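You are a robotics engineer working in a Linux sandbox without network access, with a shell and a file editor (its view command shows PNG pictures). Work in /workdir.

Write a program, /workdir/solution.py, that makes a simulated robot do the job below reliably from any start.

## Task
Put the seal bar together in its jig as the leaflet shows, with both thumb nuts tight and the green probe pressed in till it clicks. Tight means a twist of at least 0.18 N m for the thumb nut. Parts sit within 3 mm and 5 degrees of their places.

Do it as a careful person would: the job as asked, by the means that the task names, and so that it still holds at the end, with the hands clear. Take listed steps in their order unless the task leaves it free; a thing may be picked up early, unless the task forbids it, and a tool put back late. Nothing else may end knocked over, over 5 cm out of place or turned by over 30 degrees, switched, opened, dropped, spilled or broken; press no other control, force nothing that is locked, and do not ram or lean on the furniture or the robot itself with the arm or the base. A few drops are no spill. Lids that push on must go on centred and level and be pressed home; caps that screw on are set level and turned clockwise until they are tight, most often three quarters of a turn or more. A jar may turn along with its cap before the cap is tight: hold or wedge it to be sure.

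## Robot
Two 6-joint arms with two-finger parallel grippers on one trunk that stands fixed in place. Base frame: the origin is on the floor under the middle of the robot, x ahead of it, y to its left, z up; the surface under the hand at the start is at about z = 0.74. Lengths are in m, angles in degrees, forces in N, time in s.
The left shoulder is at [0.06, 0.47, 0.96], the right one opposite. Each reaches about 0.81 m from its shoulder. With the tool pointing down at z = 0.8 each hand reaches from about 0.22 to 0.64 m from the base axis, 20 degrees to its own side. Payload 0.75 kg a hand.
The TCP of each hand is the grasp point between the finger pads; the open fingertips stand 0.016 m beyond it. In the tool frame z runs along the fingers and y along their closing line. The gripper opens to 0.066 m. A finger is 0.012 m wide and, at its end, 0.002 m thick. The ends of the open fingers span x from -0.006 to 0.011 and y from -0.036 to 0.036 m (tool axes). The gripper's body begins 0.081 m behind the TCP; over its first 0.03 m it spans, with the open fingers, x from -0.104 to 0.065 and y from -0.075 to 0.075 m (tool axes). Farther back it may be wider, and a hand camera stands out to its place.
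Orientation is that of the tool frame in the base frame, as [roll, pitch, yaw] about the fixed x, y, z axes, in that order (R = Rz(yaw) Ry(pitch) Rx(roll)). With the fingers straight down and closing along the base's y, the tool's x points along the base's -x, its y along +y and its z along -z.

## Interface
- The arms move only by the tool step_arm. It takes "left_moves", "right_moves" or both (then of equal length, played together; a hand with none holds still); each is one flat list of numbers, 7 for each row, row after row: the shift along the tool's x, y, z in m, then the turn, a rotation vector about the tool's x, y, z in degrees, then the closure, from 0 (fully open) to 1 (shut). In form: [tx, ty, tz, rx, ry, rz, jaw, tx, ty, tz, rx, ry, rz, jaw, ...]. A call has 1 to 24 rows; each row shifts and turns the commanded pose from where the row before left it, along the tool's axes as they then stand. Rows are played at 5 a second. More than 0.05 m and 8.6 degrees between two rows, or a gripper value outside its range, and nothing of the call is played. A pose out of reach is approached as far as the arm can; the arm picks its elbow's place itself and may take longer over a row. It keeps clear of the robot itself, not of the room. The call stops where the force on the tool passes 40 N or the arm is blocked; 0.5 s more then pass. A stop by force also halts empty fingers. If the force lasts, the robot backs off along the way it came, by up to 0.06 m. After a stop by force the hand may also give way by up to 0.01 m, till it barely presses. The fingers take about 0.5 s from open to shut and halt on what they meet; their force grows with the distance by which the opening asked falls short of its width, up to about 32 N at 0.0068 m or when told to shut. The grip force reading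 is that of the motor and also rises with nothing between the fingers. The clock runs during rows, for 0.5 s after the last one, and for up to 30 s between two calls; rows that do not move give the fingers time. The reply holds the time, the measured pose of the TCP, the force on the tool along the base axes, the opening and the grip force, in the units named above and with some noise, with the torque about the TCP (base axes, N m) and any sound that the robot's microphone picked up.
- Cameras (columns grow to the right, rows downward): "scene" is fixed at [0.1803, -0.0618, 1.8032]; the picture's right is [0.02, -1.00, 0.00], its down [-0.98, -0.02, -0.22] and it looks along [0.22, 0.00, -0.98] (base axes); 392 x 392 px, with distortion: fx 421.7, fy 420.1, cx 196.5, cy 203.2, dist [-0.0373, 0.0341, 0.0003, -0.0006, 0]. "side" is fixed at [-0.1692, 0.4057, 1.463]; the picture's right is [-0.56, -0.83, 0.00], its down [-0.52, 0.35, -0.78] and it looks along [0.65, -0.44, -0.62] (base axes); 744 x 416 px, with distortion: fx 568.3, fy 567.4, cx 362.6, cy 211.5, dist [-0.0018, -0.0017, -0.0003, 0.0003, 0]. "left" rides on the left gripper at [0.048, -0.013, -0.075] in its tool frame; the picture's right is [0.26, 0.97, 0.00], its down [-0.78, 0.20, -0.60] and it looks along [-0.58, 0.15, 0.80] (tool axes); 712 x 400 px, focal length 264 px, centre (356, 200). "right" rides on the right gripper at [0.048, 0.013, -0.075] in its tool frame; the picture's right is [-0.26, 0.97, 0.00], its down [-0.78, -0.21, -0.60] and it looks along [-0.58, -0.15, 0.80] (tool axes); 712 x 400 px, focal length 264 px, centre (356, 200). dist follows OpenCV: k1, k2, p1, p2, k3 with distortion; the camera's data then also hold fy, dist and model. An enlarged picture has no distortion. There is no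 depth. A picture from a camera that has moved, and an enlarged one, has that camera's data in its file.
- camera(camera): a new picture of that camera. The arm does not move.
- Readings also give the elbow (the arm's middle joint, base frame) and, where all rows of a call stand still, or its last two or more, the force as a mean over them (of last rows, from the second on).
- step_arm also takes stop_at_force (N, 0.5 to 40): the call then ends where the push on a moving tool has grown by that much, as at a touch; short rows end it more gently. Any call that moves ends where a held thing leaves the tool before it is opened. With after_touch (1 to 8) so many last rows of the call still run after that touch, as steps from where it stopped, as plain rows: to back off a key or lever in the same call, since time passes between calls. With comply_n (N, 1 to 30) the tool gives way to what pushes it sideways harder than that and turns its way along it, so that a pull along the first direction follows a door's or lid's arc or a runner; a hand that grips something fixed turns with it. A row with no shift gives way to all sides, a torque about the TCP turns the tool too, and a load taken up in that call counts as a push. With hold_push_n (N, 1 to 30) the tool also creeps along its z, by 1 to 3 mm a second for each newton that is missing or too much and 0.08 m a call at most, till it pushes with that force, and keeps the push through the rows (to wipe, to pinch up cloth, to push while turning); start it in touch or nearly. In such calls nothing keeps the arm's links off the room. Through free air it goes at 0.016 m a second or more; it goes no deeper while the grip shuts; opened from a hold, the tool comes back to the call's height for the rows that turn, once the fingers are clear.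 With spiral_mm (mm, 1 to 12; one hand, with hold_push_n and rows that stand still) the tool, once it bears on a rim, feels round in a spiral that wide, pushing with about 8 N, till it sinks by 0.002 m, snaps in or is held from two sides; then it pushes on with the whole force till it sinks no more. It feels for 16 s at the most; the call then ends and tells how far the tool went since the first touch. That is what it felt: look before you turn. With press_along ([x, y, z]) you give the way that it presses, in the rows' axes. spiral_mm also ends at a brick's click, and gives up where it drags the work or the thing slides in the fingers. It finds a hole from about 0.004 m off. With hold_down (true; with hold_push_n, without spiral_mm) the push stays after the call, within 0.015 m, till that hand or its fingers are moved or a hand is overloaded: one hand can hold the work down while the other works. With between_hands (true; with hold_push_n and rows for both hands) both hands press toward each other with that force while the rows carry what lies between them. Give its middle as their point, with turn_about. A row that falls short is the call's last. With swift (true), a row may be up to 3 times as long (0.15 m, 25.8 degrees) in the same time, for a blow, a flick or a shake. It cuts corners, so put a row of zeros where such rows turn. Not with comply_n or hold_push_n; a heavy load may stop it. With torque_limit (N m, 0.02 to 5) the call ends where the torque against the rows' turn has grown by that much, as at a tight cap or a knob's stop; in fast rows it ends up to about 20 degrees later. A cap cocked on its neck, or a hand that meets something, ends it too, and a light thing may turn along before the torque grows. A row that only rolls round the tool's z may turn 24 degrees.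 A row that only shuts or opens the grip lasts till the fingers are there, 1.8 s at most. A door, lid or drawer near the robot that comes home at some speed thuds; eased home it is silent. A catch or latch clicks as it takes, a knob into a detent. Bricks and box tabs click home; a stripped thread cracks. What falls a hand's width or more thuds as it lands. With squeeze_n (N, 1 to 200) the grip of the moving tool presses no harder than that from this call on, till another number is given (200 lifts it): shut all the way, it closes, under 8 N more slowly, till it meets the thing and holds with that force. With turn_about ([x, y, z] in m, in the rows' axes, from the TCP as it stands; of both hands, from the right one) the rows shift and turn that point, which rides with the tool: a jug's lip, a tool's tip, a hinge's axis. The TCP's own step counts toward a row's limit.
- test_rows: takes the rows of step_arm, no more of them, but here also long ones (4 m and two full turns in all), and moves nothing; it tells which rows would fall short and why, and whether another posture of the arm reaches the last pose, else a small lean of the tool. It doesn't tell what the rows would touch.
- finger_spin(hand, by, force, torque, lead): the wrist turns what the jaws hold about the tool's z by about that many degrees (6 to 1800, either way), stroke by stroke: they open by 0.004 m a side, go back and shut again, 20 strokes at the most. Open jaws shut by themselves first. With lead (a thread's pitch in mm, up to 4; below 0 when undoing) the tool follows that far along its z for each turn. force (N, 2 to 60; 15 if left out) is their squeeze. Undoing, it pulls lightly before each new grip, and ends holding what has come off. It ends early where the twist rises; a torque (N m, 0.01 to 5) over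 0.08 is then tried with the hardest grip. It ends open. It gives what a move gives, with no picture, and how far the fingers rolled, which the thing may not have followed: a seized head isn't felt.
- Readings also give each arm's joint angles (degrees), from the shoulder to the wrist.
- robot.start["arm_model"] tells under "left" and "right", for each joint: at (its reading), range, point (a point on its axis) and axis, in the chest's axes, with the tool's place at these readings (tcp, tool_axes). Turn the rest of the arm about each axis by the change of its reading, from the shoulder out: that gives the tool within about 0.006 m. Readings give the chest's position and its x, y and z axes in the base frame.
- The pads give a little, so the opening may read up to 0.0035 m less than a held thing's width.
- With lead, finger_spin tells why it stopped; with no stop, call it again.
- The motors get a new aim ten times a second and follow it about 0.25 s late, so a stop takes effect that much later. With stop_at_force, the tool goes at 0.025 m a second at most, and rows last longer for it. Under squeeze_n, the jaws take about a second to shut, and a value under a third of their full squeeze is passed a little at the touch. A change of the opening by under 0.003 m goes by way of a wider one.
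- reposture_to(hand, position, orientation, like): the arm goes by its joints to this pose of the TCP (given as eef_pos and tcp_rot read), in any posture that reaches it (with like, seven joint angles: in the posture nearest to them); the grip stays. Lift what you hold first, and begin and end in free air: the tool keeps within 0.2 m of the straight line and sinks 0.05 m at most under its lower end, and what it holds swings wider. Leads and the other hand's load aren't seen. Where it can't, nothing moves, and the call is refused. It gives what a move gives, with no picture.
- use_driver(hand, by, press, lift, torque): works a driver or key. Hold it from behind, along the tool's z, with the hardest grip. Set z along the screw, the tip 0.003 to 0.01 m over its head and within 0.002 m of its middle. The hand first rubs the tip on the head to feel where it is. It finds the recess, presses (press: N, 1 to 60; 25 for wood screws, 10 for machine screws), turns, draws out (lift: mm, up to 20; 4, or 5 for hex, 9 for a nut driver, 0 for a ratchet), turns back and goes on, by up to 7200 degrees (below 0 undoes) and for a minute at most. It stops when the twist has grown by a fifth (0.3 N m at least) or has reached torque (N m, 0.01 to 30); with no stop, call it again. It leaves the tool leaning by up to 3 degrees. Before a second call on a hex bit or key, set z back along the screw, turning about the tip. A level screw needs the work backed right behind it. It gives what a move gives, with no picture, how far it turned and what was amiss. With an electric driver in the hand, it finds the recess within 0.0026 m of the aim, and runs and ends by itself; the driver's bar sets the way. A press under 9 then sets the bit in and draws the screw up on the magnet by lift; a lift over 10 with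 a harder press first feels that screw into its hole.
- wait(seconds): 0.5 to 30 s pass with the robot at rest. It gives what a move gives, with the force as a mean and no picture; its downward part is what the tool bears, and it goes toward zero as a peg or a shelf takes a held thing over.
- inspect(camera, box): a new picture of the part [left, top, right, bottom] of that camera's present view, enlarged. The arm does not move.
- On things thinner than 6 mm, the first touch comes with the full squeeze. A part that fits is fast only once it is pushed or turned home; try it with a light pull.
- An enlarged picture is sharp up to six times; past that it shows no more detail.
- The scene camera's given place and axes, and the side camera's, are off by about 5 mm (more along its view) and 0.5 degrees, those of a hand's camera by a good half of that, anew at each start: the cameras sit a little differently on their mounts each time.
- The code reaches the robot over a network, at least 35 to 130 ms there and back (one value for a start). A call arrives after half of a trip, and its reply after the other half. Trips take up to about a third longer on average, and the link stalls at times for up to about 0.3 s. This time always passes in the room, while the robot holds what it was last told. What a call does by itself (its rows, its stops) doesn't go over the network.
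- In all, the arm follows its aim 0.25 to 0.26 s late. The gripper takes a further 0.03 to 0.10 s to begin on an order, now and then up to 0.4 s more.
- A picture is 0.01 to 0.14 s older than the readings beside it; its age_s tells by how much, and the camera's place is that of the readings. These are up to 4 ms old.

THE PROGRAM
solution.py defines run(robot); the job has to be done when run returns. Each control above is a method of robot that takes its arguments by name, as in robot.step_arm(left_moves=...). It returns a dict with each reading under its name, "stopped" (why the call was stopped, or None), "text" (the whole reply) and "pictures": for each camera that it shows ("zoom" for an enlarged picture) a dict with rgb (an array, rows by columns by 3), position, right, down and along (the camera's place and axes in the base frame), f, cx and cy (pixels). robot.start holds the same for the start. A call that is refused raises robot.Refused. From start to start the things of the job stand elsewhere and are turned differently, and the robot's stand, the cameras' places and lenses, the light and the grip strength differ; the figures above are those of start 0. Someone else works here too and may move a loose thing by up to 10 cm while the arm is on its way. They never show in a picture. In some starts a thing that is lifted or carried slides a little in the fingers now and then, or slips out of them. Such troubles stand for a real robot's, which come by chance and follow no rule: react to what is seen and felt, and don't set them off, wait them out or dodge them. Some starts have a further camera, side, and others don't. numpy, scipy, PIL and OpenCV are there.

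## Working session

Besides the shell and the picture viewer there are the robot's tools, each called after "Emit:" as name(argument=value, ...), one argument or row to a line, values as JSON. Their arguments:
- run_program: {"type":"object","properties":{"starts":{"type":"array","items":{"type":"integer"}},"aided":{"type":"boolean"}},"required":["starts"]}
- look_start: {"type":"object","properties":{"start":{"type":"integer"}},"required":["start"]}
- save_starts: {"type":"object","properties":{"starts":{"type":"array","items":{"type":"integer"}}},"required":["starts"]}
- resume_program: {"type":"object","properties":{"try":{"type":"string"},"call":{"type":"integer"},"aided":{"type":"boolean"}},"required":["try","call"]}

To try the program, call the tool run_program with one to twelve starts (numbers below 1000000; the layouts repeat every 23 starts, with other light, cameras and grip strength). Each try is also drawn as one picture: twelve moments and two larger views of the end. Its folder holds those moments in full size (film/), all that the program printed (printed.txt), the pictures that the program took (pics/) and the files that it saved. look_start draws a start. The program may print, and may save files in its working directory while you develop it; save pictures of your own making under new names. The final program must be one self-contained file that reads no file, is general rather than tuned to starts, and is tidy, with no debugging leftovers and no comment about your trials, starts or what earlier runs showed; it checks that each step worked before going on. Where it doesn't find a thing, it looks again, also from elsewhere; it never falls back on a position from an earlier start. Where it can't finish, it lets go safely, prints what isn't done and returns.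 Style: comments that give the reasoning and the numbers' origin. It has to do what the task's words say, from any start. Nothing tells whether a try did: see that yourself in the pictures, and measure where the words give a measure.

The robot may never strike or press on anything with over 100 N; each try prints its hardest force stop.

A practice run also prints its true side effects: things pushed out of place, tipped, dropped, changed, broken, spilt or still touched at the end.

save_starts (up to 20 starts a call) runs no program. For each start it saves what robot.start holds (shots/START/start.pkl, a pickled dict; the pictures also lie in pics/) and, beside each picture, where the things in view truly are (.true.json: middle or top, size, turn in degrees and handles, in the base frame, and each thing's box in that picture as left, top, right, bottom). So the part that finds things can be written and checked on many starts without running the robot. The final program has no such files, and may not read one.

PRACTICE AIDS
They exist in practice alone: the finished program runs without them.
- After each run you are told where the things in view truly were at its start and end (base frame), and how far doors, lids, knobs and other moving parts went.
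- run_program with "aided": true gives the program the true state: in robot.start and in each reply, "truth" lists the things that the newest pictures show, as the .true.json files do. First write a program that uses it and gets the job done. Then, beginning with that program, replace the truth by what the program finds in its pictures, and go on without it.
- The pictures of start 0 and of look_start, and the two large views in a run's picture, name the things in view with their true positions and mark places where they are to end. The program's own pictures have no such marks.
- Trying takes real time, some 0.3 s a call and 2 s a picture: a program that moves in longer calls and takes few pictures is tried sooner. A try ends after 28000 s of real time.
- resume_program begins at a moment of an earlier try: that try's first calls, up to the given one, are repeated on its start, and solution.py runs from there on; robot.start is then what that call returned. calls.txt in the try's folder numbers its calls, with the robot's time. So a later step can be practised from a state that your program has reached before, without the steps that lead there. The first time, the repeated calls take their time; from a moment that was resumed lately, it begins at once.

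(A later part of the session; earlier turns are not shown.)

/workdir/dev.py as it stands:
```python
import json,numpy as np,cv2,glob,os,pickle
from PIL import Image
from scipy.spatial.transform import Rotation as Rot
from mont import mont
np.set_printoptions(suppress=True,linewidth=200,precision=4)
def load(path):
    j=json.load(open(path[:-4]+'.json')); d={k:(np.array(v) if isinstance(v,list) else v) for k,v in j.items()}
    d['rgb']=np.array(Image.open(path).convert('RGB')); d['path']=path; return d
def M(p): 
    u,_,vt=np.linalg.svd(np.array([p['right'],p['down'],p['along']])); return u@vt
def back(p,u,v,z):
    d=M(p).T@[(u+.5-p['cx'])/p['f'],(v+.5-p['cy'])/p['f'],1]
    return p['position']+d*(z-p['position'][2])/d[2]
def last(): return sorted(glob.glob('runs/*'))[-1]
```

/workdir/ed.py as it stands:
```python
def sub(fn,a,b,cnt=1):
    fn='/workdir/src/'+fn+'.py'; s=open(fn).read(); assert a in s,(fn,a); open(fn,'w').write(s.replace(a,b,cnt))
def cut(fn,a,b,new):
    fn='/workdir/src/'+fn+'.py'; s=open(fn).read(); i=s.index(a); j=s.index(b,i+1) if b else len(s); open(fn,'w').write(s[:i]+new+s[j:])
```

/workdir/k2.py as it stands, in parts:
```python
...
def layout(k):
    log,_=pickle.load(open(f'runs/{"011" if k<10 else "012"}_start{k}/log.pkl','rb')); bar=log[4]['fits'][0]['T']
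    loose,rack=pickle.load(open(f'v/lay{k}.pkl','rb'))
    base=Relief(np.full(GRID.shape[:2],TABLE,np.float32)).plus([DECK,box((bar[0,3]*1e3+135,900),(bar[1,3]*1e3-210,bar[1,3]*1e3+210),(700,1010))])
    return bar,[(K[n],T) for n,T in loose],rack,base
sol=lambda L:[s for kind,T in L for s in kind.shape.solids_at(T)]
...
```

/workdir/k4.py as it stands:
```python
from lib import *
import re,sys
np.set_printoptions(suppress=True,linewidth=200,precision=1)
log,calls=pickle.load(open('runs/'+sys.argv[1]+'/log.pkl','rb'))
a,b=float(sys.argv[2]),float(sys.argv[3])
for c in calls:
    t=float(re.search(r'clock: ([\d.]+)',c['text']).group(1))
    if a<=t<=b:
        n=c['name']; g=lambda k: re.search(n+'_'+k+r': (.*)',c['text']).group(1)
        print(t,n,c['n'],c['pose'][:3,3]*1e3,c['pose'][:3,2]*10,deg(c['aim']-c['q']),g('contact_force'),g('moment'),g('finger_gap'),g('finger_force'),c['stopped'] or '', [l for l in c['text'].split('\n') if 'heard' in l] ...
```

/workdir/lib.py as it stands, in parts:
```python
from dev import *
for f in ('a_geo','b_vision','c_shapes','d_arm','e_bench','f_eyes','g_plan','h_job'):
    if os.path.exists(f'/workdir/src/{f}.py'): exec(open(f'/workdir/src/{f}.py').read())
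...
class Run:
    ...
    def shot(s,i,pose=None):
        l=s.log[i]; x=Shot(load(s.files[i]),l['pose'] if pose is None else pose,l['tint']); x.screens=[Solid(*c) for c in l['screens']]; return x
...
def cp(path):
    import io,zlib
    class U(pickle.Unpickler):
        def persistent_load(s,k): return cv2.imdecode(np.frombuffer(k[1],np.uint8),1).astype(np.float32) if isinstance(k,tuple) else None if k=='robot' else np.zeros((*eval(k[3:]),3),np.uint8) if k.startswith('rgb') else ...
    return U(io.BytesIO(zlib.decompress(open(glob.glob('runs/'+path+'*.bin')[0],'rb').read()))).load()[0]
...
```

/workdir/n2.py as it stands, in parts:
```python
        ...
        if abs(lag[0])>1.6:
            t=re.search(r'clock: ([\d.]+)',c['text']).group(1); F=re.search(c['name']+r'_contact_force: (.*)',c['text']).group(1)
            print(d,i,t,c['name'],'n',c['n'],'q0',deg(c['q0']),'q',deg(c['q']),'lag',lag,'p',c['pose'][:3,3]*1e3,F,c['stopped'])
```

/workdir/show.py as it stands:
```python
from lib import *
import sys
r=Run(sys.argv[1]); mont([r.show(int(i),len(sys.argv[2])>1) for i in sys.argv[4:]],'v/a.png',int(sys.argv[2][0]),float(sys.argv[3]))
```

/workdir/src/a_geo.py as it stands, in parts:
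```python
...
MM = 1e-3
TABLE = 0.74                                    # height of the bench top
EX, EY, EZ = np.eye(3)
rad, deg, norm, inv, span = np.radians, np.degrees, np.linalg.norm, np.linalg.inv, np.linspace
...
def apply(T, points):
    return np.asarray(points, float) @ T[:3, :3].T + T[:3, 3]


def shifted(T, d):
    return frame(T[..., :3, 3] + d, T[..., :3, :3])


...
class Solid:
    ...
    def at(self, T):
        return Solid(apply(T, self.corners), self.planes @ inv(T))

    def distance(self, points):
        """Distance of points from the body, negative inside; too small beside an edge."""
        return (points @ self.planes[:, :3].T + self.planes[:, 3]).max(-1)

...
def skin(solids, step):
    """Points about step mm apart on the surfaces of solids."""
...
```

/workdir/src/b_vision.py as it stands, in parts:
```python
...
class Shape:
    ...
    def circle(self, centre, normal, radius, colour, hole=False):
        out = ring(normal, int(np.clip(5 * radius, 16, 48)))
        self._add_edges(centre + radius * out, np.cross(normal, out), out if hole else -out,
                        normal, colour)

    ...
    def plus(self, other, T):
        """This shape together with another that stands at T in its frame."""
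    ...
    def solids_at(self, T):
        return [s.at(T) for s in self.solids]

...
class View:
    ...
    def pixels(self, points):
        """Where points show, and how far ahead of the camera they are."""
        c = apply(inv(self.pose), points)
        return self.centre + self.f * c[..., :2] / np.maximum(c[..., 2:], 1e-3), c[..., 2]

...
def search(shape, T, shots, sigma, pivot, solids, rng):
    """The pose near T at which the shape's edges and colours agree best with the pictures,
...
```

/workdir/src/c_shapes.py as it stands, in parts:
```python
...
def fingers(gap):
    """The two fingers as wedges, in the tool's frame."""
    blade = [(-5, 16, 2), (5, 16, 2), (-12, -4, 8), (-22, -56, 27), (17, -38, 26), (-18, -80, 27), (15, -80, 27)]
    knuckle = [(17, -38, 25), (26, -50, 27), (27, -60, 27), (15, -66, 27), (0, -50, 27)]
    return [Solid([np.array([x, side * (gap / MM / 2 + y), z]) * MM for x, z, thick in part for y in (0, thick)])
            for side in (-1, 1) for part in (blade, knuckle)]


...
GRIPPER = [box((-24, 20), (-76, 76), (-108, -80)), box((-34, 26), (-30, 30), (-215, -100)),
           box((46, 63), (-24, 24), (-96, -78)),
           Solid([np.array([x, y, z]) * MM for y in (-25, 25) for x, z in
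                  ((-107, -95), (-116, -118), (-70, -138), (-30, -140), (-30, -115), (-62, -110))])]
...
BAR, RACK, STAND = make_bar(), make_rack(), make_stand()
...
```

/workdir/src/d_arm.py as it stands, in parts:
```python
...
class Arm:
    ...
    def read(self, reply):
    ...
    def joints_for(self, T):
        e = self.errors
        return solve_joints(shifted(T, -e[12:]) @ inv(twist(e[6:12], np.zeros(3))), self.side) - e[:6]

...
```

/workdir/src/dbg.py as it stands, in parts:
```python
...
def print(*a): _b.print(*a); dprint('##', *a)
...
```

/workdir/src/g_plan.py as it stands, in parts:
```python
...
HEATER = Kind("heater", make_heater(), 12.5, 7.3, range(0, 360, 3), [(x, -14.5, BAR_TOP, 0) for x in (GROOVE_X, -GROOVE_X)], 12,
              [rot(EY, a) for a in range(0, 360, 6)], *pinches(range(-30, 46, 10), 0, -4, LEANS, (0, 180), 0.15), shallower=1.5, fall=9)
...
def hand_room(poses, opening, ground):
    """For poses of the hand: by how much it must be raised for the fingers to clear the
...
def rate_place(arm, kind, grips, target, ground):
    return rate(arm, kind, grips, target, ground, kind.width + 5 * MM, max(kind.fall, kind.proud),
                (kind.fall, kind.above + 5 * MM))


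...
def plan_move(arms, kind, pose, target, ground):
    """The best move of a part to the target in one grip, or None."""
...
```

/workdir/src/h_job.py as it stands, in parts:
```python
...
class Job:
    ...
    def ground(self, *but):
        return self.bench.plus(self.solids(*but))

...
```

```bash
cd /workdir && grep -n "fit HEATER\|before release\|CHECKPOINT heater_over" runs/024_start7/dbg.txt | sed -n 18,40p | cut -c1-150; python3 k4.py 024_start7 296 330 | cut -c1-190
```

```text
98:   fit HEATER [('left', 70), ('right', 71), ('scene', 72)] 143 0.67 moved [-0.1 -0.2  0.3] [ 0.7 -0.   0.4] sd [0.1 0.1 0.1 0.1 2.  0.1]
105:   fit HEATER [('scene', 77)] 154 0.73 moved [1.9 3.2 0. ] [ 0.  -0.  -0.1] sd [0.1 0.1 0.1 0.1 0.1 0.1]
112:   fit HEATER [('left', 83)] 106 0.71 moved [ 0.5 -2.  -0.2] [ 0.3 -0.  -0.1] sd [0.1 0.4 0.6 0.4 0.7 0.1]
114:   fit HEATER [('left', 84)] 86 0.68 moved [0.  0.4 0.6] [ 0.2 -0.  -0. ] sd [0.1 0.6 0.3 0.6 1.  0.1]
117:   fit HEATER [('left', 85)] 27 0.93 moved [ 0.5  0.5 -0.5] [-0.2  0.2 -0.1] sd [1.7 0.3 1.7 1.1 1.9 1.1]
119:   fit HEATER [('left', 86)] 31 0.86 moved [-1.3 -0.1  1.2] [ 0.  -1.5  0. ] sd [1.7 0.3 1.7 1.1 1.9 1.1]
122:   fit HEATER [('left', 87), ('right', 88), ('scene', 89)] 218 0.8 moved [-0.1  0.   0.3] [-1.2  0.   0.1] sd [0.1 0.1 0.1 0.1 1.5 0.1]
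126:   fit HEATER [('left', 90), ('right', 91), ('scene', 92)] 236 0.9 moved [-0.1 -0.  -0.3] [0.1 0.  0.1] sd [0.1 0.1 0.1 0.1 1.5 0. ]
128:CHECKPOINT heater_over 199 clock 291.9
184:   fit HEATER [('left', 93), ('right', 94), ('scene', 95)] 212 0.89 moved [ 0.5  0.4 -0.3] [ 0.4  0.  -0.1] sd [0.1 0.1 0.1 0.1 1.5 0.1]
185:   before release [ 3.3 -2.8 10.8 -0.1 -0.   0.3]
188:   fit HEATER [('left', 96), ('right', 97), ('scene', 98)] 218 0.9 moved [-0.2 -0.3  0.1] [ 0. -0. -0.] sd [0.  0.1 0.1 0.1 1.5 0. ]
189:   before release [ 0.4  0.4 13.7  0.1 -0.  -0.5]
192:   fit HEATER [('left', 99), ('right', 100), ('scene', 101)] 216 0.86 moved [ 0.1  0.3 -0.1] [0.  0.  0.1] sd [0.1 0.1 0.1 0.1 1.5 0. ]
193:   before release [ 0.9  0.8 14.4 -0.1 -0.   0.3]
196:   fit HEATER [('left', 102), ('right', 103), ('scene', 104)] 219 0.86 moved [-0.1 -0.2 -0.1] [-0.  -0.  -0.1] sd [0.1 0.1 0.1 0.1 1.5 0.1]
197:   before release [ 0.9  2.  14.9 -0.  -0.   0.3]
198:   fit HEATER [('left', 105)] 27 0.75 moved [-0.3  0.2  0.3] [-0.  -0.1 -0.1] sd [1.7 0.3 1.7 1.1 2.2 1.1]
200:   fit HEATER [('left', 106)] 25 0.86 moved [ 1.2 -0.5 -0.8] [ 0.5  3.5 -0.3] sd [1.7 0.3 1.6 1.1 2.3 1. ]
203:   fit HEATER [('left', 107), ('right', 108), ('scene', 109)] 250 0.78 moved [ 0.   0.1 -0.6] [ 3.5  0.  -0.3] sd [0.1 0.  0.1 0.1 1.5 0.1]
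207:   fit HEATER [('left', 110), ('right', 111), ('scene', 112)] 229 0.72 moved [ 0.4 -0.2  0.4] [-0.1  0.   0.2] sd [0.1 0.  0.1 0.1 1.5 0.1]
209:CHECKPOINT heater_over 396 clock 490.3
238:   fit HEATER [('left', 113), ('right', 114), ('scene', 115)] 245 0.78 moved [-0.7  0.2 -0.6] [ 0.1 -0.  -0.3] sd [0.1 0.  0.1 0.1 1.5 0.1]
296.8 left 2 [495.4 -32.4 794.9] [ 0.1 -7.  -7.1] [-0.4 -0.1  0.4 -0.1 -0.4  0.1] [1.8, -0.8, 1.3] [0.07, 0.03, 0.01] 0.0112 25.7  []
297.8 left 2 [495.4 -32.3 794.6] [ 0.1 -7.  -7.1] [-0.4 -0.1  0.2  0.1  0.1 -0.2] [-4.3, 3.5, 2.6] [0.12, -0.06, -0.11] 0.0112 26.5  []
298.8 left 2 [492.3 -32.1 794.4] [-0.1 -6.9 -7.2] [-0.4 -0.2  0.6 -0.7 -0.7  0.8] [-11.2, 10.4, 2.9] [0.11, -0.04, 0.05] 0.0112 26.2  []
299.8 left 2 [493.5 -32.6 794.3] [-0.  -7.  -7.2] [ 0.4 -2.4  1.7 -0.7 -0.9  1.3] [10.8, -8.6, -6.0] [-0.04, 0.01, 0.04] 0.0112 26.3  []
300.7 left 2 [494.  -31.9 795.1] [ 0.  -7.  -7.2] [ 0.4 -2.   1.  -0.7 -0.3  0.9] [12.8, -10.2, -6.0] [0.12, 0.03, -0.04] 0.0112 25.4  []
301.7 left 2 [494.5 -33.1 794.2] [-0.  -7.  -7.2] [ 0.4 -0.6  1.3 -1.  -0.8  0.9] [-11.6, 8.9, 2.0] [-0.01, -0.03, 0.0] 0.0112 26.0  []
302.7 left 2 [494.5 -33.6 794.6] [-0.  -7.  -7.1] [ 0.  -2.8  2.3 -0.9 -1.   1.5] [13.2, -9.4, -6.0] [0.09, 0.03, -0.06] 0.0112 25.8  []
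303.8 left 3 [495.  -33.  794.2] [ 0.  -7.  -7.2] [ 0.  -2.5  2.4 -1.  -1.1  1.6] [12.7, -9.7, -5.7] [-0.03, 0.05, 0.09] 0.0112 26.3  []
305.0 left 3 [494.6 -34.3 793.8] [ 0.  -7.1 -7.1] [ 0.1 -0.4  2.2 -0.4 -0.6  0.6] [2.9, -2.5, 4.7] [0.37, -0.03, -0.07] 0.0112 25.9  []
306.1 left 3 [494.1 -34.  793.5] [ 0.  -7.  -7.1] [ 0.2 -0.2  1.8 -0.4 -0.5  0.6] [-6.6, 4.1, 3.7] [0.21, -0.05, -0.2] 0.0113 26.3  []
307.1 left 2 [492.1 -31.7 794.6] [-0.1 -6.9 -7.2] [ 0.5 -2.5  1.7 -0.8 -1.   1.1] [5.6, -5.0, -5.6] [-0.02, -0.08, -0.02] 0.0112 25.8  []
308.1 left 2 [494.4 -31.9 795.4] [ 0.  -7.  -7.1] [ 0.4 -0.4  0.8 -0.7 -0.8  0.9] [-11.3, 8.5, 2.6] [0.06, -0.12, 0.07] 0.0112 25.7  []
309.0 left 2 [492.2 -34.1 796.4] [-0.  -7.  -7.2] [-0.2 -1.5  0.9 -0.8 -0.8  0.9] [0.9, -1.3, -2.4] [0.08, 0.09, -0.01] 0.0112 25.8  []
310.0 left 2 [491.7 -33.3 794. ] [ 0.  -7.  -7.2] [ 0.7 -1.3  1.1 -0.7 -0.3  0.8] [11.7, -10.4, -3.6] [0.27, -0.06, -0.13] 0.0112 26.0  []
311.0 left 2 [494.7 -30.  795.6] [-0.  -7.  -7.2] [ 0.5 -0.1  0.3 -0.6 -0.5  0.5] [-11.9, 8.9, 2.6] [-0.03, -0.07, 0.04] 0.0112 26.0  []
312.0 left 2 [494.9 -32.1 794.8] [-0.  -7.  -7.2] [-0.3 -0.6  1.3 -1.  -1.   1.2] [-9.7, 8.2, 2.5] [-0.04, -0.03, -0.02] 0.0112 26.1  []
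313.0 left 2 [495.4 -33.3 799.2] [ 0.1 -7.  -7.1] [-0.3 -2.2  1.4 -1.  -0.7  1.1] [13.2, -9.7, -6.3] [0.0, 0.05, -0.08] 0.0112 25.9  []
314.0 left 2 [493.7 -31.9 795. ] [-0.1 -7.  -7.1] [ 0.4 -0.5  1.  -0.5 -0.8  0.8] [-6.8, 4.6, 2.9] [0.12, 0.03, -0.04] 0.0112 26.6  []
314.9 left 2 [494.  -31.8 794.6] [-0.  -6.9 -7.2] [-0.3 -2.6  1.6 -0.8 -1.   0.8] [7.3, -6.2, -6.2] [-0.04, -0.02, -0.05] 0.0112 25.9  []
315.9 left 2 [494.9 -32.2 797.4] [ 0.  -7.  -7.2] [ 0.1 -2.5  1.8 -1.1 -1.   1. ] [11.2, -8.8, -4.5] [0.08, 0.03, -0.07] 0.0112 25.7  []
317.1 left 3 [495.1 -31.9 794.6] [ 0.  -7.  -7.2] [ 0.  -0.4  1.8 -1.4 -0.8  1.3] [-3.3, 3.8, 2.8] [0.21, -0.06, -0.11] 0.0112 26.0  []
318.2 left 3 [494.6 -33.  794.6] [ 0.  -7.  -7.1] [ 0.  -0.2  1.4 -0.9 -0.8  1.5] [-3.9, 2.7, 4.0] [0.19, 0.0, -0.03] 0.0112 25.8  []
319.4 left 3 [494.3 -33.1 794.4] [-0.  -7.  -7.1] [ 0.  -0.1  1.4 -0.5 -0.8  0.9] [-4.7, 4.1, 5.5] [0.22, 0.04, 0.04] 0.0112 25.5  []
320.6 left 3 [495.1 -33.4 794. ] [ 0.1 -7.  -7.1] [ 0.1  0.   1.5 -0.4 -0.5  0.5] [-6.1, 4.6, 6.0] [0.25, -0.07, 0.0] 0.0112 26.0  []
321.5 left 2 [492.7 -30.5 796.2] [-0.  -7.  -7.2] [ 0.4 -2.2  1.3 -0.8 -0.6  0.8] [12.2, -10.0, -6.8] [0.09, -0.04, 0.05] 0.0112 25.7  []
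322.5 left 2 [492.6 -31.9 795. ] [-0.  -7.  -7.2] [-0.3 -0.4  0.7 -0.7 -0.6  0.8] [-10.2, 9.1, 2.3] [0.04, -0.12, -0.09] 0.0112 26.1  []
323.5 left 2 [493.2 -32.5 798.1] [-0.  -7.  -7.2] [ 0.1 -2.4  1.3 -1.  -0.9  1.2] [-0.9, 0.8, -4.3] [-0.06, -0.05, 0.01] 0.0112 26.6  []
324.5 left 2 [494.6 -31.6 798.7] [-0.  -7.  -7.2] [ 0.4 -2.5  2.2 -1.4 -1.3  1.7] [4.7, -5.3, -3.8] [0.07, 0.07, -0.05] 0.0112 26.2  []
325.5 left 2 [493.9 -31.9 795.2] [ 0.  -7.  -7.1] [-0.4 -2.5  1.7 -0.6 -0.6  0.9] [12.3, -9.8, -6.7] [0.09, 0.07, -0.03] 0.0112 26.2  []
326.4 left 2 [493.3 -31.5 797.2] [-0.  -7.  -7.2] [-0.  -1.4  0.9 -0.7 -0.7  1. ] [-6.7, 5.0, -0.8] [-0.05, -0.07, 0.02] 0.0112 26.3  []
327.6 left 3 [494.7 -32.3 794.3] [ 0.  -7.  -7.2] [-0.  -0.8  1.8 -1.1 -1.2  1.3] [-12.1, 9.6, 3.0] [-0.01, -0.08, 0.0] 0.0112 25.4  []
328.8 left 3 [495.6 -33.1 794.5] [ 0.1 -7.  -7.1] [ 0.  -1.3  1.9 -0.6 -0.4  0.9] [8.3, -7.3, -1.6] [0.26, -0.12, -0.1] 0.0112 26.2  []
330.0 left 3 [493.7 -32.7 794.7] [ 0.  -7.  -7.1] [-0.  -0.2  1.3 -0.2 -0.5  0.5] [-4.4, 3.8, 2.6] [0.14, -0.03, -0.07] 0.0112 26.2  []
```

```bash
cd /workdir && python3 show.py 024_start7 2 0.9 93 94 103 104 && python3 - <<'EOF'
import os; os.chdir('/workdir')
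from lib import *
r=Run('024_start7')
for i in (93,102):
    pose,q,gap,mount,err=r.log[i]['arms']['left']
    job=cp('024_start7/cp_heater_over_199')
    print('hand',pose[:3,3]*1e3-job.bar[:3,3]*1e3, 'y axis',pose[:3,1].round(2))
    pts=apply(pose,skin(fingers(gap),2))
    d=np.array([s.distance(pts).min() for s in job.stack.solids_at(job.bar)]); print((d*1e3).round(1)); print('lowest',(pts[:,2].min()-TABLE)*1e3)
    print('held',job.load.held[:3,3]*1e3)
EOF
```

```text
hand [-12.9018  -8.0634  51.2021] y axis [-1.   -0.01 -0.01]
[ 8.2 62.1 26.3 26.4 28.1 35.9 13.8  7.5 31.4 35.9 29.5 18.2 31.2 16.2 62.9]
lowest 36.241687938772024
held [-1.6434  0.5973 15.3988]
hand [-14.7817  -2.9764  55.453 ] y axis [-1.   -0.01 -0.  ]
[12.5 67.1 31.4 31.5 33.1 36.3 14.2  7.8 34.5 36.3 33.8 22.5 35.5 20.  67.9]
lowest 40.546567833676384
held [-1.6434  0.5973 15.3988]
```

View /workdir/v/a.png

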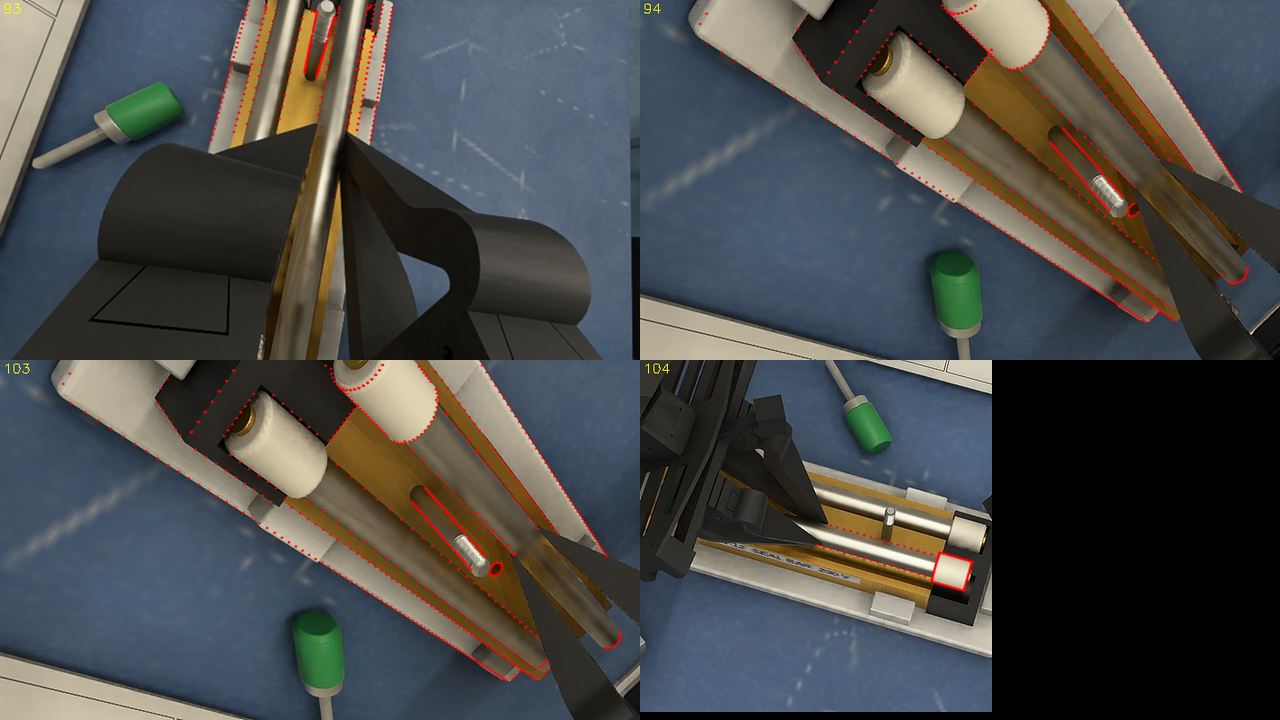

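```bash
cd /workdir && python3 - <<'EOF'
from lib import *
r=Run('024_start7')
ims=[]
job=cp('024_start7/cp_heater_over_199')
for i,boxx in ((94,(540,200,712,400)),(103,(540,200,712,400)),(95,(0,40,200,272))):
    l=r.log[i]; x=r.shot(i); x.pose=l['fits'][-1]['pose']
    pose,q,gap,mount,err=r.log[i]['arms']['left']
    im=x.rgb.astype(np.uint8).copy(); im=(255*(im/255.)**.5).astype(np.uint8)
    k=3; im=cv2.resize(im,None,fx=k,fy=k,interpolation=cv2.INTER_CUBIC)
    for s in [f.at(pose) for f in fingers(gap)]+job.stack.solids_at(job.bar)[7:8]:
        uv,z=x.pixels(s.corners); cv2.polylines(im,[cv2.convexHull(((uv+.5)*k).round().astype(np.int32))],True,(0,255,0),1,cv2.LINE_AA)
    a,b,c,d=[v*k for v in boxx]; im=im[b:d,a:c]; ims.append(cv2.resize(im,(516,600)))
from PIL import Image; Image.fromarray(np.hstack(ims)).save('v/a.png')
EOF
```

```text
(no output)
```

View /workdir/v/a.png

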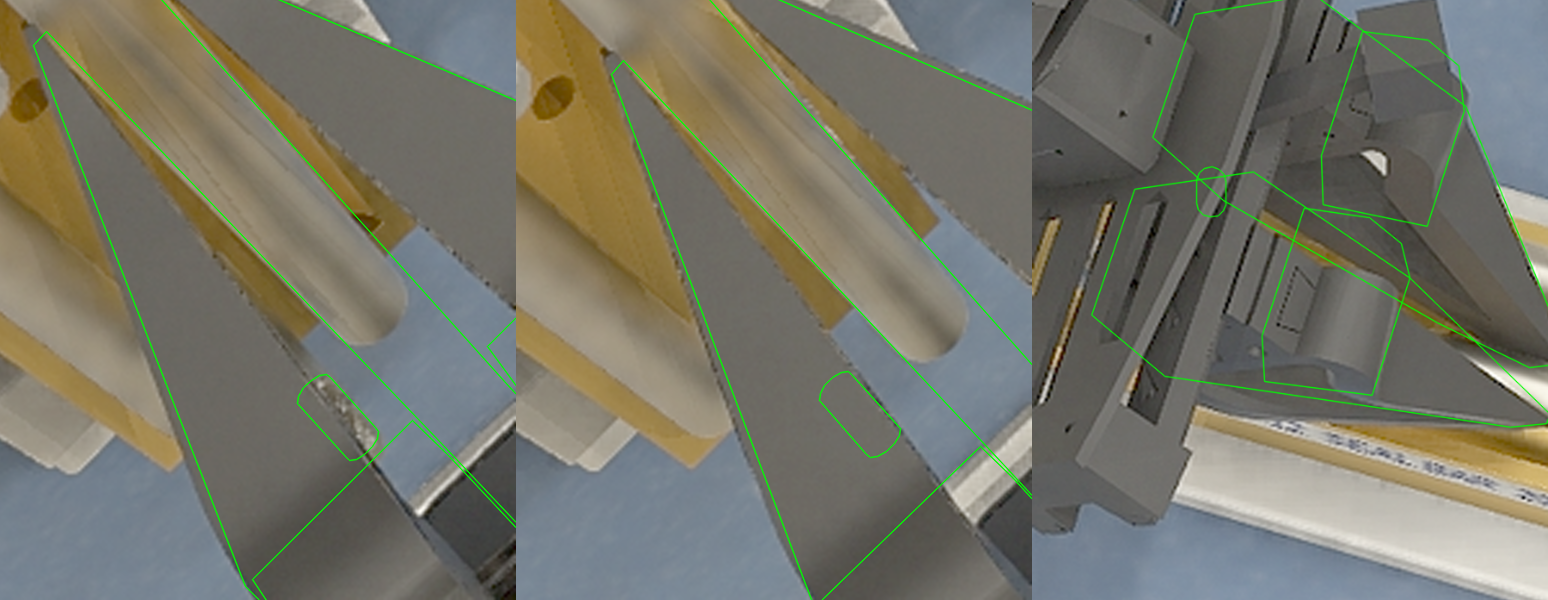

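```bash
cd /workdir && cat > n5.py <<'EOF'
from lib import *
import re
rows=[]
for d in sorted(glob.glob('runs/02[234]_start*/log.pkl')):
    log,calls=pickle.load(open(d,'rb'))
    bar=[f['T'] for l in log for f in l['fits'] if f['name']=='BAR'][0]
    for c in calls:
        n=c['name']; gap=float(re.search(n+r'_finger_gap: (.*)',c['text']).group(1)); F=eval(re.search(n+r'_contact_force: (.*)',c['text']).group(1))
        if .0095<gap<.013 and c['pose'][2,3]<.81 and norm((c['pose']-bar)[:2,3])<.07:
            for y in (-52,52):
                p=apply(inv(c['pose'])@bar,np.array([0,y,66])*MM)*1e3
                if -85<p[2]<10 and abs(p[0])<60: rows.append((*p,F[2],int(d.split('_')[0][-2:])*100+int(d.split('start')[1].split('/')[0]),(c['pose'][2,3]-TABLE)*1e3))
rows=np.array(rows); print(len(rows))
im=np.full((900,1100,3),255,np.uint8)
P=lambda x,z:(int((x+60)*9),int((12-z)*9))
cv2.polylines(im,[np.array([P(-5,16),P(-12,-4),P(-22,-56),P(-18,-80),P(15,-80),P(27,-60),P(26,-50),P(17,-38),P(5,16)])],True,(0,0,0),1)
for x,y,z,F,run,h in rows: cv2.circle(im,P(x,z),3,(255,0,0) if F>5.5 else (0,0,255),-1)
for x in range(-60,61,10): cv2.putText(im,str(x),P(x,-84),0,.5,(0,0,0))
for z in range(-80,11,10): cv2.putText(im,str(z),P(-59,z),0,.5,(0,0,0))
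from PIL import Image; Image.fromarray(im).save('v/a.png')
for run in np.unique(rows[:,4]):
    m=rows[(rows[:,4]==run)&(rows[:,0]<0)]
    if len(m):
        e=np.interp(-m[:,2],[4,56,80],[-12,-22,-18])-m[:,0]; k=e.argmin(); print(int(run),len(m),'gap',e[k].round(1),m[k].round(1))
EOF
python3 n5.py
```

```text
4384
2200 76 gap 11.2 [ -32.4    5.2  -52.     1.4 2200.    46. ]
2203 108 gap 10.8 [ -32.2   15.2  -52.9    0.3 2203.    46.2]
2206 96 gap 17.3 [ -31.7   16.4  -16.5    1.9 2206.    49.2]
2210 30 gap 31.0 [ -43.    15.2    7.8    0.5 2210.    53.2]
2211 124 gap 12.4 [ -33.5   12.7  -51.3   -1.6 2211.    45.5]
2219 410 gap 9.1 [ -30.2  -10.   -51.2   -0.1 2219.    45.8]
2300 366 gap -2.9 [ -14.9   30.9  -34.3    1.8 2300.    59.6]
2301 36 gap 19.5 [ -39.4    5.5  -45.3    1.5 2301.    52.1]
2304 121 gap 6.9 [ -23.1   14.1  -25.7    1.3 2304.    50.6]
2305 81 gap -3.5 [ -10.1  -23.7  -12.6    1.6 2305.    66.1]
2307 385 gap 7.0 [ -22.8   13.4  -24.1   -5.1 2307.    52.6]
2308 71 gap 16.8 [ -36.9    7.1  -46.4   -6.1 2308.    51.7]
2309 154 gap 4.7 [ -25.7  -26.2  -61.8   -0.1 2309.    52.6]
2310 27 gap 23.4 [ -43.8  -17.3  -47.9    1.8 2310.    44.3]
2311 86 gap 11.3 [ -32.7   15.6  -52.8    0.2 2311.    47. ]
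2312 61 gap 14.7 [ -35.3   14.3  -48.5   -5.  2312.    47.4]
2319 76 gap 17.2 [ -37.3   11.4  -45.8   -1.  2319.    52.5]
2400 582 gap 6.4 [ -27.5    6.4  -51.1   -2.3 2400.    46.9]
2401 50 gap 12.6 [ -33.3  -21.8  -49.1   -2.3 2401.    46.1]
2405 242 gap 3.9 [ -21.2   -2.7  -31.2    1.1 2405.    47.2]
2407 513 gap 7.9 [ -23.9   17.8  -25.    -4.3 2407.    49.2]
2408 68 gap 14.8 [ -35.8    2.   -50.9    2.1 2408.    44.5]
2419 34 gap 16.3 [ -37.3    9.1  -50.9   -2.6 2419.    46. ]
```

View /workdir/v/a.png

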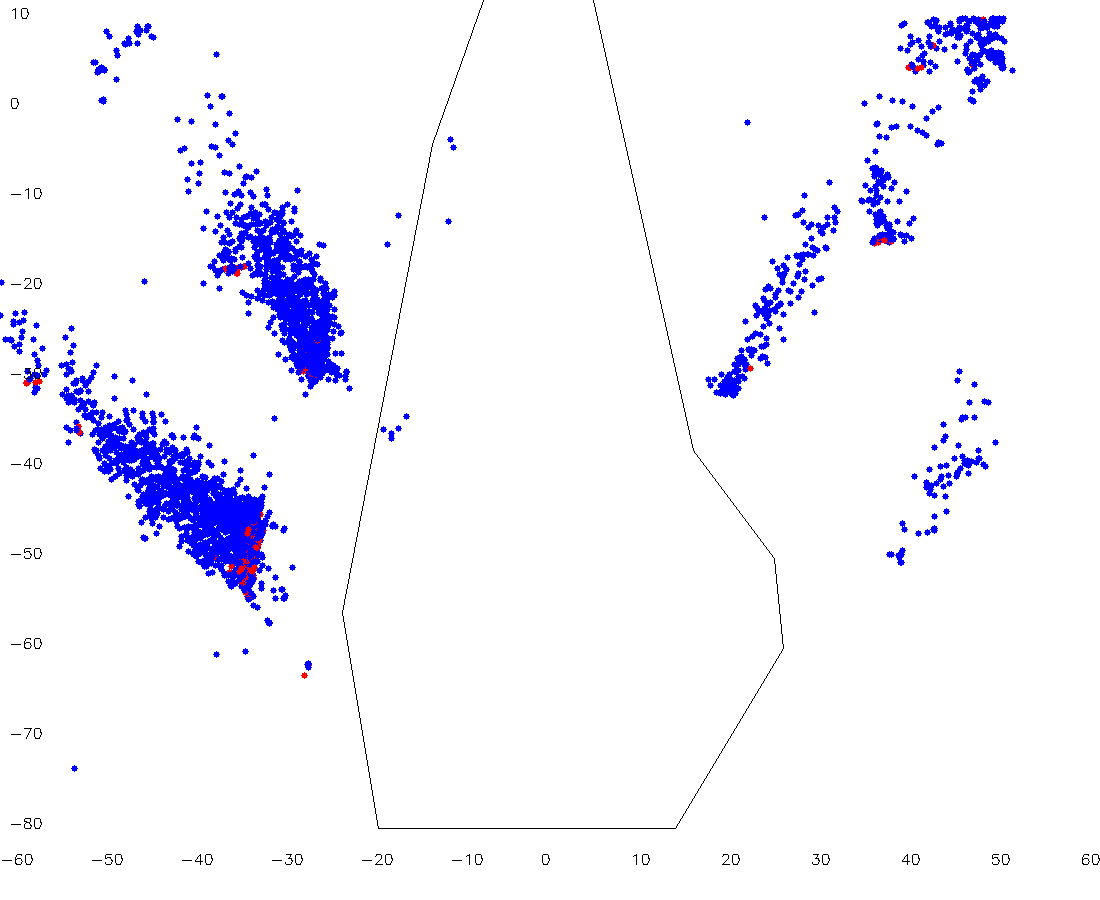

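```bash
cd /workdir && cat >> n5.py <<'EOF'
im=np.full((700,1500,3),255,np.uint8)
P=lambda a,b,o:(int(o+a*16),int(b*16))
for x,y,z,F,run,h in rows:
    col=(255,0,0) if F>5.5 else (0,0,255)
    if z<-38 and -50<x<0: cv2.circle(im,P(x+50,abs(y),30),3,col,-1)
    if -31.5<x<0 and z>-50: cv2.circle(im,P(z+50,abs(y),750),3,col,-1)
for v in range(0,41,5): cv2.putText(im,str(v-50),P(v,42,30),0,.5,(0,0,0)); cv2.putText(im,str(v-50),P(v,42,750),0,.5,(0,0,0)); cv2.putText(im,str(v),P(0,v,0),0,.5,(0,0,0))
Image.fromarray(im).save('v/a.png')
EOF
python3 n5.py >/dev/null
```

```text
(no output)
```

View /workdir/v/a.png

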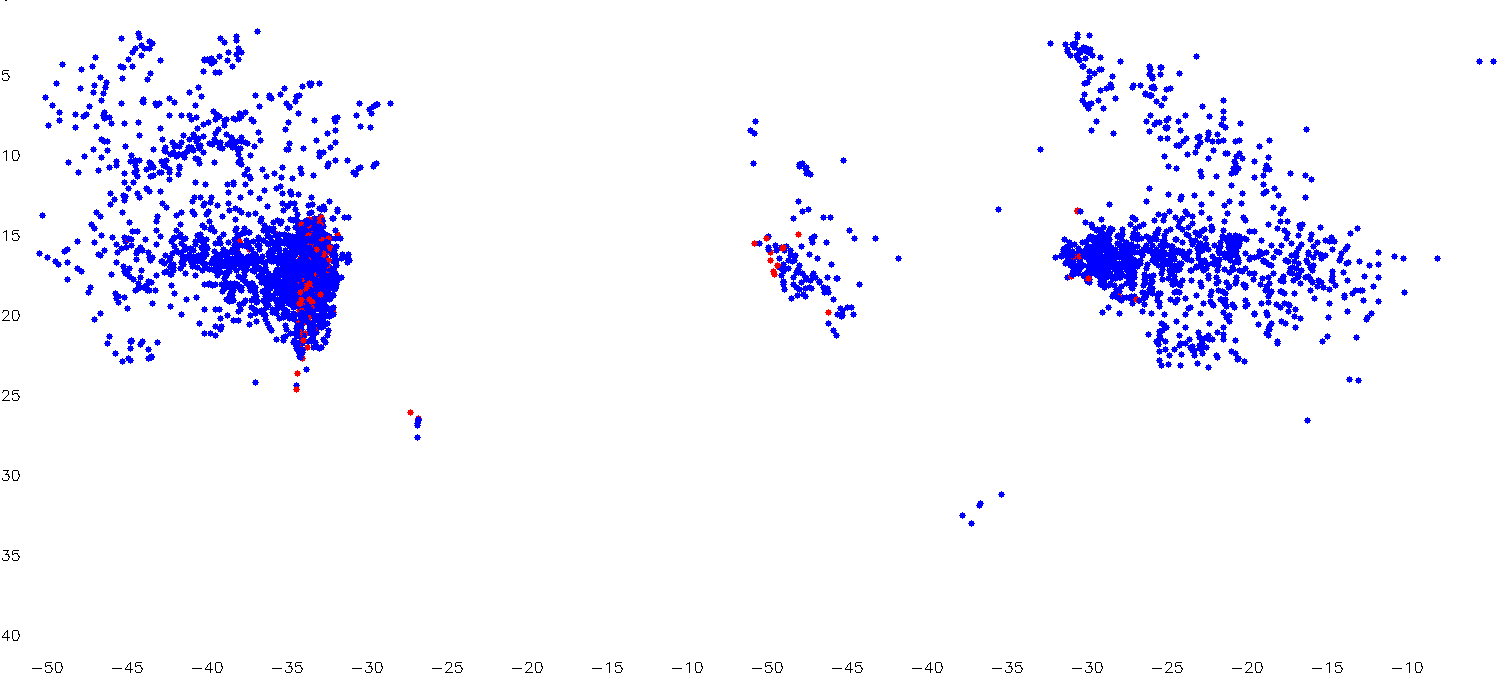

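```bash
cd /workdir && python3 - <<'EOF'
from ed import *
sub('c_shapes','''    knuckle = [(17, -38, 25), (26, -50, 27), (27, -60, 27), (15, -66, 27), (0, -50, 27)]''','''    knuckle = [(17, -38, 25), (26, -50, 27), (27, -60, 27), (15, -66, 27), (-19, -66, 27), (-30, -58, 27),
               (-30, -42, 25), (-18, -36, 22)]''')
EOF
cat > n6.py <<'EOF'
from lib import *
import re,sys
np.set_printoptions(suppress=True,linewidth=200,precision=1)
for f in sorted(glob.glob('runs/%s_start*/dbg.txt'%sys.argv[1])):
    txt=open(f).read()
    for m in re.finditer(r'cannot be set down as it is held\nCHECKPOINT trouble (\d+)',txt):
        job=cp(f.split('/')[1]+'/cp_trouble_'+m.group(1)); load=job.load; arm,kind=load.arm,load.kind
        mv=txt[:m.start()].split('MOVE')[-1]
        print(f.split('/')[1],m.group(1),mv.split('\n')[0]); print('  ',[l[:110] for l in mv.split('\n') if 'held [' in l or 'fit' in l][-2:])
        if 'direct' not in mv.split('\n')[0]: continue
        target=job.bar@job.unplaced[0][1]; g=job.ground()
        tools=target@kind.turns@inv(load.held)
        fit=(tools[...,2,2]<-.2)&(abs(tools[...,2,1])<(0.7 if kind is HEATER else .35)); tools=tools[fit]
        room=np.minimum(*(arm.room(arm.joints_for(shifted(tools,up*EZ))) for up in (kind.fall,kind.above+5*MM)))
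        k=np.argsort(-room)[:4]; raised,mark=hand_room(tools[k],kind.width+5*MM,g)
        print('   room',room[k],'raised',raised*1e3,'mark',mark,'q',deg(arm.joints_for(tools[k[0]])))
EOF
python3 n6.py 024
```

```text
024_start1 95  heater left 18 direct [ -7.  50.  75. -39.  57. -75.] [0.     0.0076 0.0122 1.    ]
   ["   fit HEATER [('left', 56)] 22 0.96 moved [ 0.2  0.4 -0.1] [ 0.   1.  -0.3] sd [1.8 0.2 1.5 1.3 2.3 0.8]", '## While fitting the heater: it ']
   room [ 6.6  3.6  1.6 -1.6] raised [10.3  9.5 10.9  8.7] mark [9.3 9.3 9.3 9.3] q [ -38.5   62.9   50.8  -18.5   26.  -106.5]
024_start1 149  heater left 16 direct [ -6.  57.  61. -38.  58. -75.] [-0.0013  0.0076  0.0122  1.    ]
   ["   fit HEATER [('left', 78)] 22 0.96 moved [ 0.   0.4 -0. ] [ 0.   0.3 -0.2] sd [1.8 0.2 1.5 1.3 2.3 0.9]", '## While fitting the heater: it ']
   room [ 6.9  4.   0.8 -0.8] raised [ 9.9  9.1 10.6  8.3] mark [9.3 9.3 9.3 9.3] q [ -38.3   62.6   51.7  -20.7   25.2 -104.2]
024_start1 395  clamp left 13 direct [ -33.   38.  111. -100.   22.  -52.] [0.     0.0303 0.0175 1.    ]
   ["   fit CLAMP [('left', 178)] 89 0.84 moved [ 0.9  0.2 -0.1] [ 0.   1.4 -0.5] sd [0.1 0.  0.1 0.3 0.2 0.3]", '## While fitting the clamp: it ']
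   room [ -0.4 -10.9] raised [0. 0.] mark [9.3 9.3] q [ -29.8   70.    33.2  -38.9   60.5 -104.7]
024_start1 540  plate right 17 direct [ -8.  32. 125.  73.  46.  35.] [-0.      0.0579  0.0159  1.    ]
   ["   fit PLATE [('right', 232)] 104 1.0 moved [-1.7  0.1 -0.4] [-0.7 -0.2 -0.5] sd [0.2 0.1 0.2 0.3 0.2 0.4]", '## While fitting the plate: it ']
   room [ -0.9 -12. ] raised [0. 0.] mark [9.3 9.3] q [ 28.5  69.9  34.9  48.7  61.2 100.9]
024_start5 329  heater left 14 direct [ -9.  55.  65. -45.  51. -73.] [-0.0025  0.0176  0.012   1.    ]
   ["   fit HEATER [('left', 140)] 22 0.92 moved [ 0.2  0.3 -0.3] [-0.  -0.3 -0.1] sd [1.8 0.2 1.5 1.3 2.3 0.9]", '## While fitting the heater: it ']
   room [ 6.6  4.   1.1 -0.2] raised [10.7 10.  11.3  9.1] mark [9.3 9.3 9.3 9.3] q [ -41.7   62.9   51.3  -18.9   25.  -113. ]
024_start8 418  nut right 21 direct [ 29.  65.  54. -64.  35.  86.] [-0.006   0.0011  0.0178  1.    ]
   ["   fit NUT [('right', 167)] 58 0.95 moved [-0.6 -1.  -0.1] [ 1.7 -1.  -2.2] sd [0.2 0.1 0.6 1.2 0.6 1. ]", '## While fitting the nut: it ']
   room [-0.  -0.4 -2.4 -3.9] raised [0. 0. 0. 0.] mark [9.3 9.3 9.3 9.1] q [46.7 68.5 36.4 -8.5 25.9 13.6]
```

```bash
cd /workdir && cat > n7.py <<'EOF'
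from k2 import *
np.set_printoptions(suppress=True,linewidth=200,precision=0)
seen=set()
for k in range(20):
    bar,loose,rack,base=layout(k)
    key=tuple((bar[:2,3]*20).round())+tuple((rack[:2,3]*50).round())
    if key in seen: continue
    seen.add(key); out=f'{k} {bar[:2,3]*1e3}'
    hs=[l for l in loose if l[0] is HEATER]; stack=BAR
    for seat in HEATER.seats:
        g=lambda h: base.plus(stack.solids_at(bar)+RACK.solids_at(rack)+sol([l for l in loose if l is not h]))
        ms=[(plan_move(arms,HEATER,h[1],bar@seat,g(h)),h) for h in hs]; ms=[m for m in ms if m[0]]
        if not ms: out+=' | none'; h=hs[0]
        else:
            m,h=max(ms,key=lambda m:m[0].mark); held=inv(m.pick)@h[1]
            marks,tools=rate_place(m.arm,HEATER,inv(held)[None],bar@seat,g(h)); 
            out+=f' | {m.arm.name} {m.mark:.0f} raised {(tools[0]@held-bar@seat)[2,3]*1e3:.1f} y {(inv(h[1])@m.pick)[1,3]*1e3:.0f} q {deg(m.arm.joints_for(tools[0]))}'
        hs=[x for x in hs if x is not h]; loose=[l for l in loose if l is not h]; stack=stack.plus(HEATER.shape,seat)
    print(out,flush=True)
EOF
python3 n7.py
```

```text
0 [526. -44.] | left 18 raised 8.0 y 19 q [-43.  64.  44. -26.  37.  69.] | left 23 raised 6.0 y 10 q [-42.  65.  43. -36.  45.  70.]
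1 [583.  11.] | left 16 raised 8.9 y 9 q [-37.  66.  43. -28.  35.  79.] | left 19 raised 8.0 y 8 q [-39.  62.  47. -23.  39.  70.]
2 [478. 119.] | left 32 raised 4.9 y 1 q [-39.  54.  57.  -3.  67.  53.] | left 32 raised 4.9 y 0 q [ -42.   50.   63.   -0.   66. -132.]
3 [474. -54.] | left 24 raised 4.9 y 10 q [-43.  67.  40. -38.  50.  65.] | left 28 raised 4.9 y 10 q [-45.  60.  54. -41.  43.  69.]
4 [522. -44.] | left 18 raised 8.0 y 9 q [-43.  66.  41. -25.  39.  68.] | left 23 raised 6.0 y 10 q [-42.  65.  44. -37.  45.  71.]
5 [584. -35.] | none | left 12 raised 8.9 y 28 q [-42.  64.  44. -17.  35.  66.]
6 [427.  66.] | left 32 raised 4.9 y 1 q [ -46.   53.   58.   -3.   66. -136.] | left 32 raised 4.9 y 0 q [ -50.   51.   62.   -0.   67. -141.]
7 [509. -28.] | left 23 raised 6.0 y 10 q [-40.  66.  42. -37.  47.  72.] | left 27 raised 4.9 y 10 q [-41.  62.  49. -41.  48.  72.]
8 [572.  19.] | left 19 raised 8.9 y 8 q [ -38.   62.   48.  -22.   34. -106.] | left 22 raised 7.0 y 8 q [-37.  62.  46. -26.  46.  71.]
10 [533.  73.] | left 29 raised 4.9 y 8 q [ -31.   60.   49.  -33.   57. -106.] | left 31 raised 4.9 y 6 q [-35.  56.  56. -24.  56.  66.]
11 [520.  12.] | left 26 raised 4.9 y 10 q [-35.  65.  44. -41.  53.  75.] | left 29 raised 4.9 y 9 q [-38.  59.  55. -38.  49.  73.]
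13 [525.  16.] | left 25 raised 6.0 y 9 q [-36.  62.  47. -34.  49.  74.] | left 29 raised 4.9 y 9 q [-37.  59.  53. -38.  50.  73.]
15 [578. 124.] | left 27 raised 6.0 y 7 q [ -27.   61.   47.  -27.   57. -103.] | left 29 raised 4.9 y 6 q [ -29.   59.   50.  -24.   62. -108.]
16 [481.  71.] | left 32 raised 4.9 y 4 q [ -39.   55.   55.  -14.   60. -123.] | left 32 raised 4.9 y 2 q [-43.  54.  57.  -6.  64.  49.]
17 [528. -34.] | left 19 raised 8.0 y 9 q [-42.  65.  43. -25.  37.  68.] | left 24 raised 6.0 y 10 q [-41.  64.  47. -38.  44.  72.]
19 [582.  60.] | left 21 raised 8.0 y 8 q [-33.  61.  49. -28.  41.  79.] | left 23 raised 6.0 y 8 q [-33.  62.  46. -30.  53.  74.]
```

```bash
cd /workdir && python3 k4.py 024_start7 2540 2560 | cut -c1-170; grep -n "MOVE probe" -B3 -A3 runs/024_start7/dbg.txt | head -20 | cut -c1-140; python3 - <<'EOF'
from lib import *
r=Run('024_start7'); job=cp('024_start7/cp_trouble_1685')
c=r.calls[1251]; pose=c['pose']
for name,sols in (('fingers',fingers(.03)),('body',GRIPPER)):
  for s0 in sols:
    pts=apply(pose,skin([s0],2)); d=np.array([s.distance(pts).min() for s in job.stack.solids_at(job.bar)]); print(name,d.argmin(),round(d.min()*1e3,1),end='; ')
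print(pose.round(2))
EOF
```

```text
2546.4 right 33 [572.9 -73.2 814.6] [ 1.7  5.8 -7.9] [ 0.4  0.5 -0.2 -0.2 -0.9  1.3] [-10.4, -5.5, 2.1] [-0.08, 0.04, 0.13] 0.0241 0.0  []
2548.2 right 5 [579.  -56.6 783.1] [ 1.7  5.7 -8. ] [ 0.3  0.1  0.7  0.1 -1.1  0.3] [-11.7, -7.2, 2.3] [0.07, -0.03, -0.02] 0.0241 0.0  []
2550.5 right 7 [585.1 -58.8 769.1] [ 1.8  5.9 -7.9] [-0.1  0.4  1.  -0.2 -0.8  0.4] [0.9, 0.7, 3.8] [-0.02, 0.16, -0.02] 0.0241 0.3  []
2551.4 right 2 [585.2 -59.6 768.7] [ 1.9  5.9 -7.9] [ 0.8  0.6  1.5 -0.7 -0.2  0.4] [12.5, 5.2, 4.8] [-0.07, 0.48, 0.15] 0.0241 0.1  []
2552.4 right 2 [585.1 -59.7 768.9] [ 1.9  5.9 -7.9] [ 1.3  1.   1.5 -1.4  0.5 -0.1] [9.7, 4.0, 6.5] [-0.08, 0.66, -0.27] 0.0242 0.7  []
2553.4 right 2 [584.7 -59.8 769. ] [ 1.8  5.8 -7.9] [ 1.7  1.4  1.5 -1.6  0.8  0.2] [17.0, 7.9, 5.9] [-0.15, 0.68, -0.29] 0.0239 0.1  []
2554.3 right 2 [584.4 -59.4 768.9] [ 1.8  5.8 -7.9] [ 2.   1.5  1.9 -1.5  0.3  0.2] [4.6, 0.6, 8.4] [-0.03, 0.55, -0.3] 0.0236 0.1  []
2555.3 right 2 [584.8 -60.1 768.9] [ 1.9  5.8 -7.9] [ 2.   2.1  1.6 -1.9  0.8  0.3] [19.4, 9.5, 10.5] [-0.3, 0.98, -0.08] 0.0241 0.0  []
2556.2 right 1 [584.4 -60.8 769.6] [ 1.9  5.8 -7.9] [ 1.   0.4  1.2 -0.8  0.2  0.1] [16.7, 9.1, -0.1] [-0.07, 0.37, -0.15] 0.0241 0.1  []
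2556.9 right 1 [584.1 -61.1 769.7] [ 1.9  5.8 -7.9] [ 1.   0.2  1.3 -1.2  0.2  0.2] [18.6, 9.7, 0.5] [-0.21, 0.55, -0.06] 0.024 0.2  []
2558.7 right 5 [582.6 -61.3 769. ] [ 1.8  5.8 -8. ] [ 1.   0.3  1.2 -1.  -0.2  0.5] [9.0, 3.6, 2.7] [0.11, 0.09, -0.11] 0.0142 26.1  []
2559.9 right 7 [578.  -62.5 774.9] [ 1.7  5.7 -8. ] [0. 0. 0. 0. 0. 0.] [1.5, 1.6, -0.5] [-0.12, 0.05, 0.04] 0.0 20.0 stopped in row 3 (right hand): the held thing left t
825-   fit PROBE [('scene', 328)] 82 0.29 moved [-3.2 -4.4 -3.8] [-6.8  7.1 -1.5] sd [0.7 0.2 1.5 3.7 3.5 0.5]
826-SURVEY [('probe', [72.0, -22.0, 9.0])]
827-   fit PROBE [('right', 329)] 156 0.92 moved [ 0.1 -0.1 -1. ] [-0.2  0.2  0.3] sd [0.  0.3 0.6 0.5 0.5 0.1]
828:MOVE probe right 10 direct [ 30.  67.  43.  34.  49. 146.] [-0.0033  0.0081  0.0138  1.    ]
829-   fit PROBE [('right', 330)] 144 0.89 moved [0.2 0.1 0.3] [-0.3  0.3  0. ] sd [0.1 0.3 0.5 0.7 0.7 0.2]
830-   at pick [ 5.7 -3.6  7.4  0.4 -0.9 -1. ] 0.5
831-   gap 0.0142 held [-7.231  -2.2999 23.1617]
fingers 18 5.9; fingers 21 1.8; fingers 8 26.9; fingers 8 22.4; body 21 17.0; body 21 26.6; body 21 62.4; body 16 22.1; [[ 0.73  0.66  0.19  0.58]
 [ 0.45 -0.67  0.58 -0.06]
 [ 0.51 -0.34 -0.79  0.77]
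 [ 0.    0.    0.    1.  ]]
```

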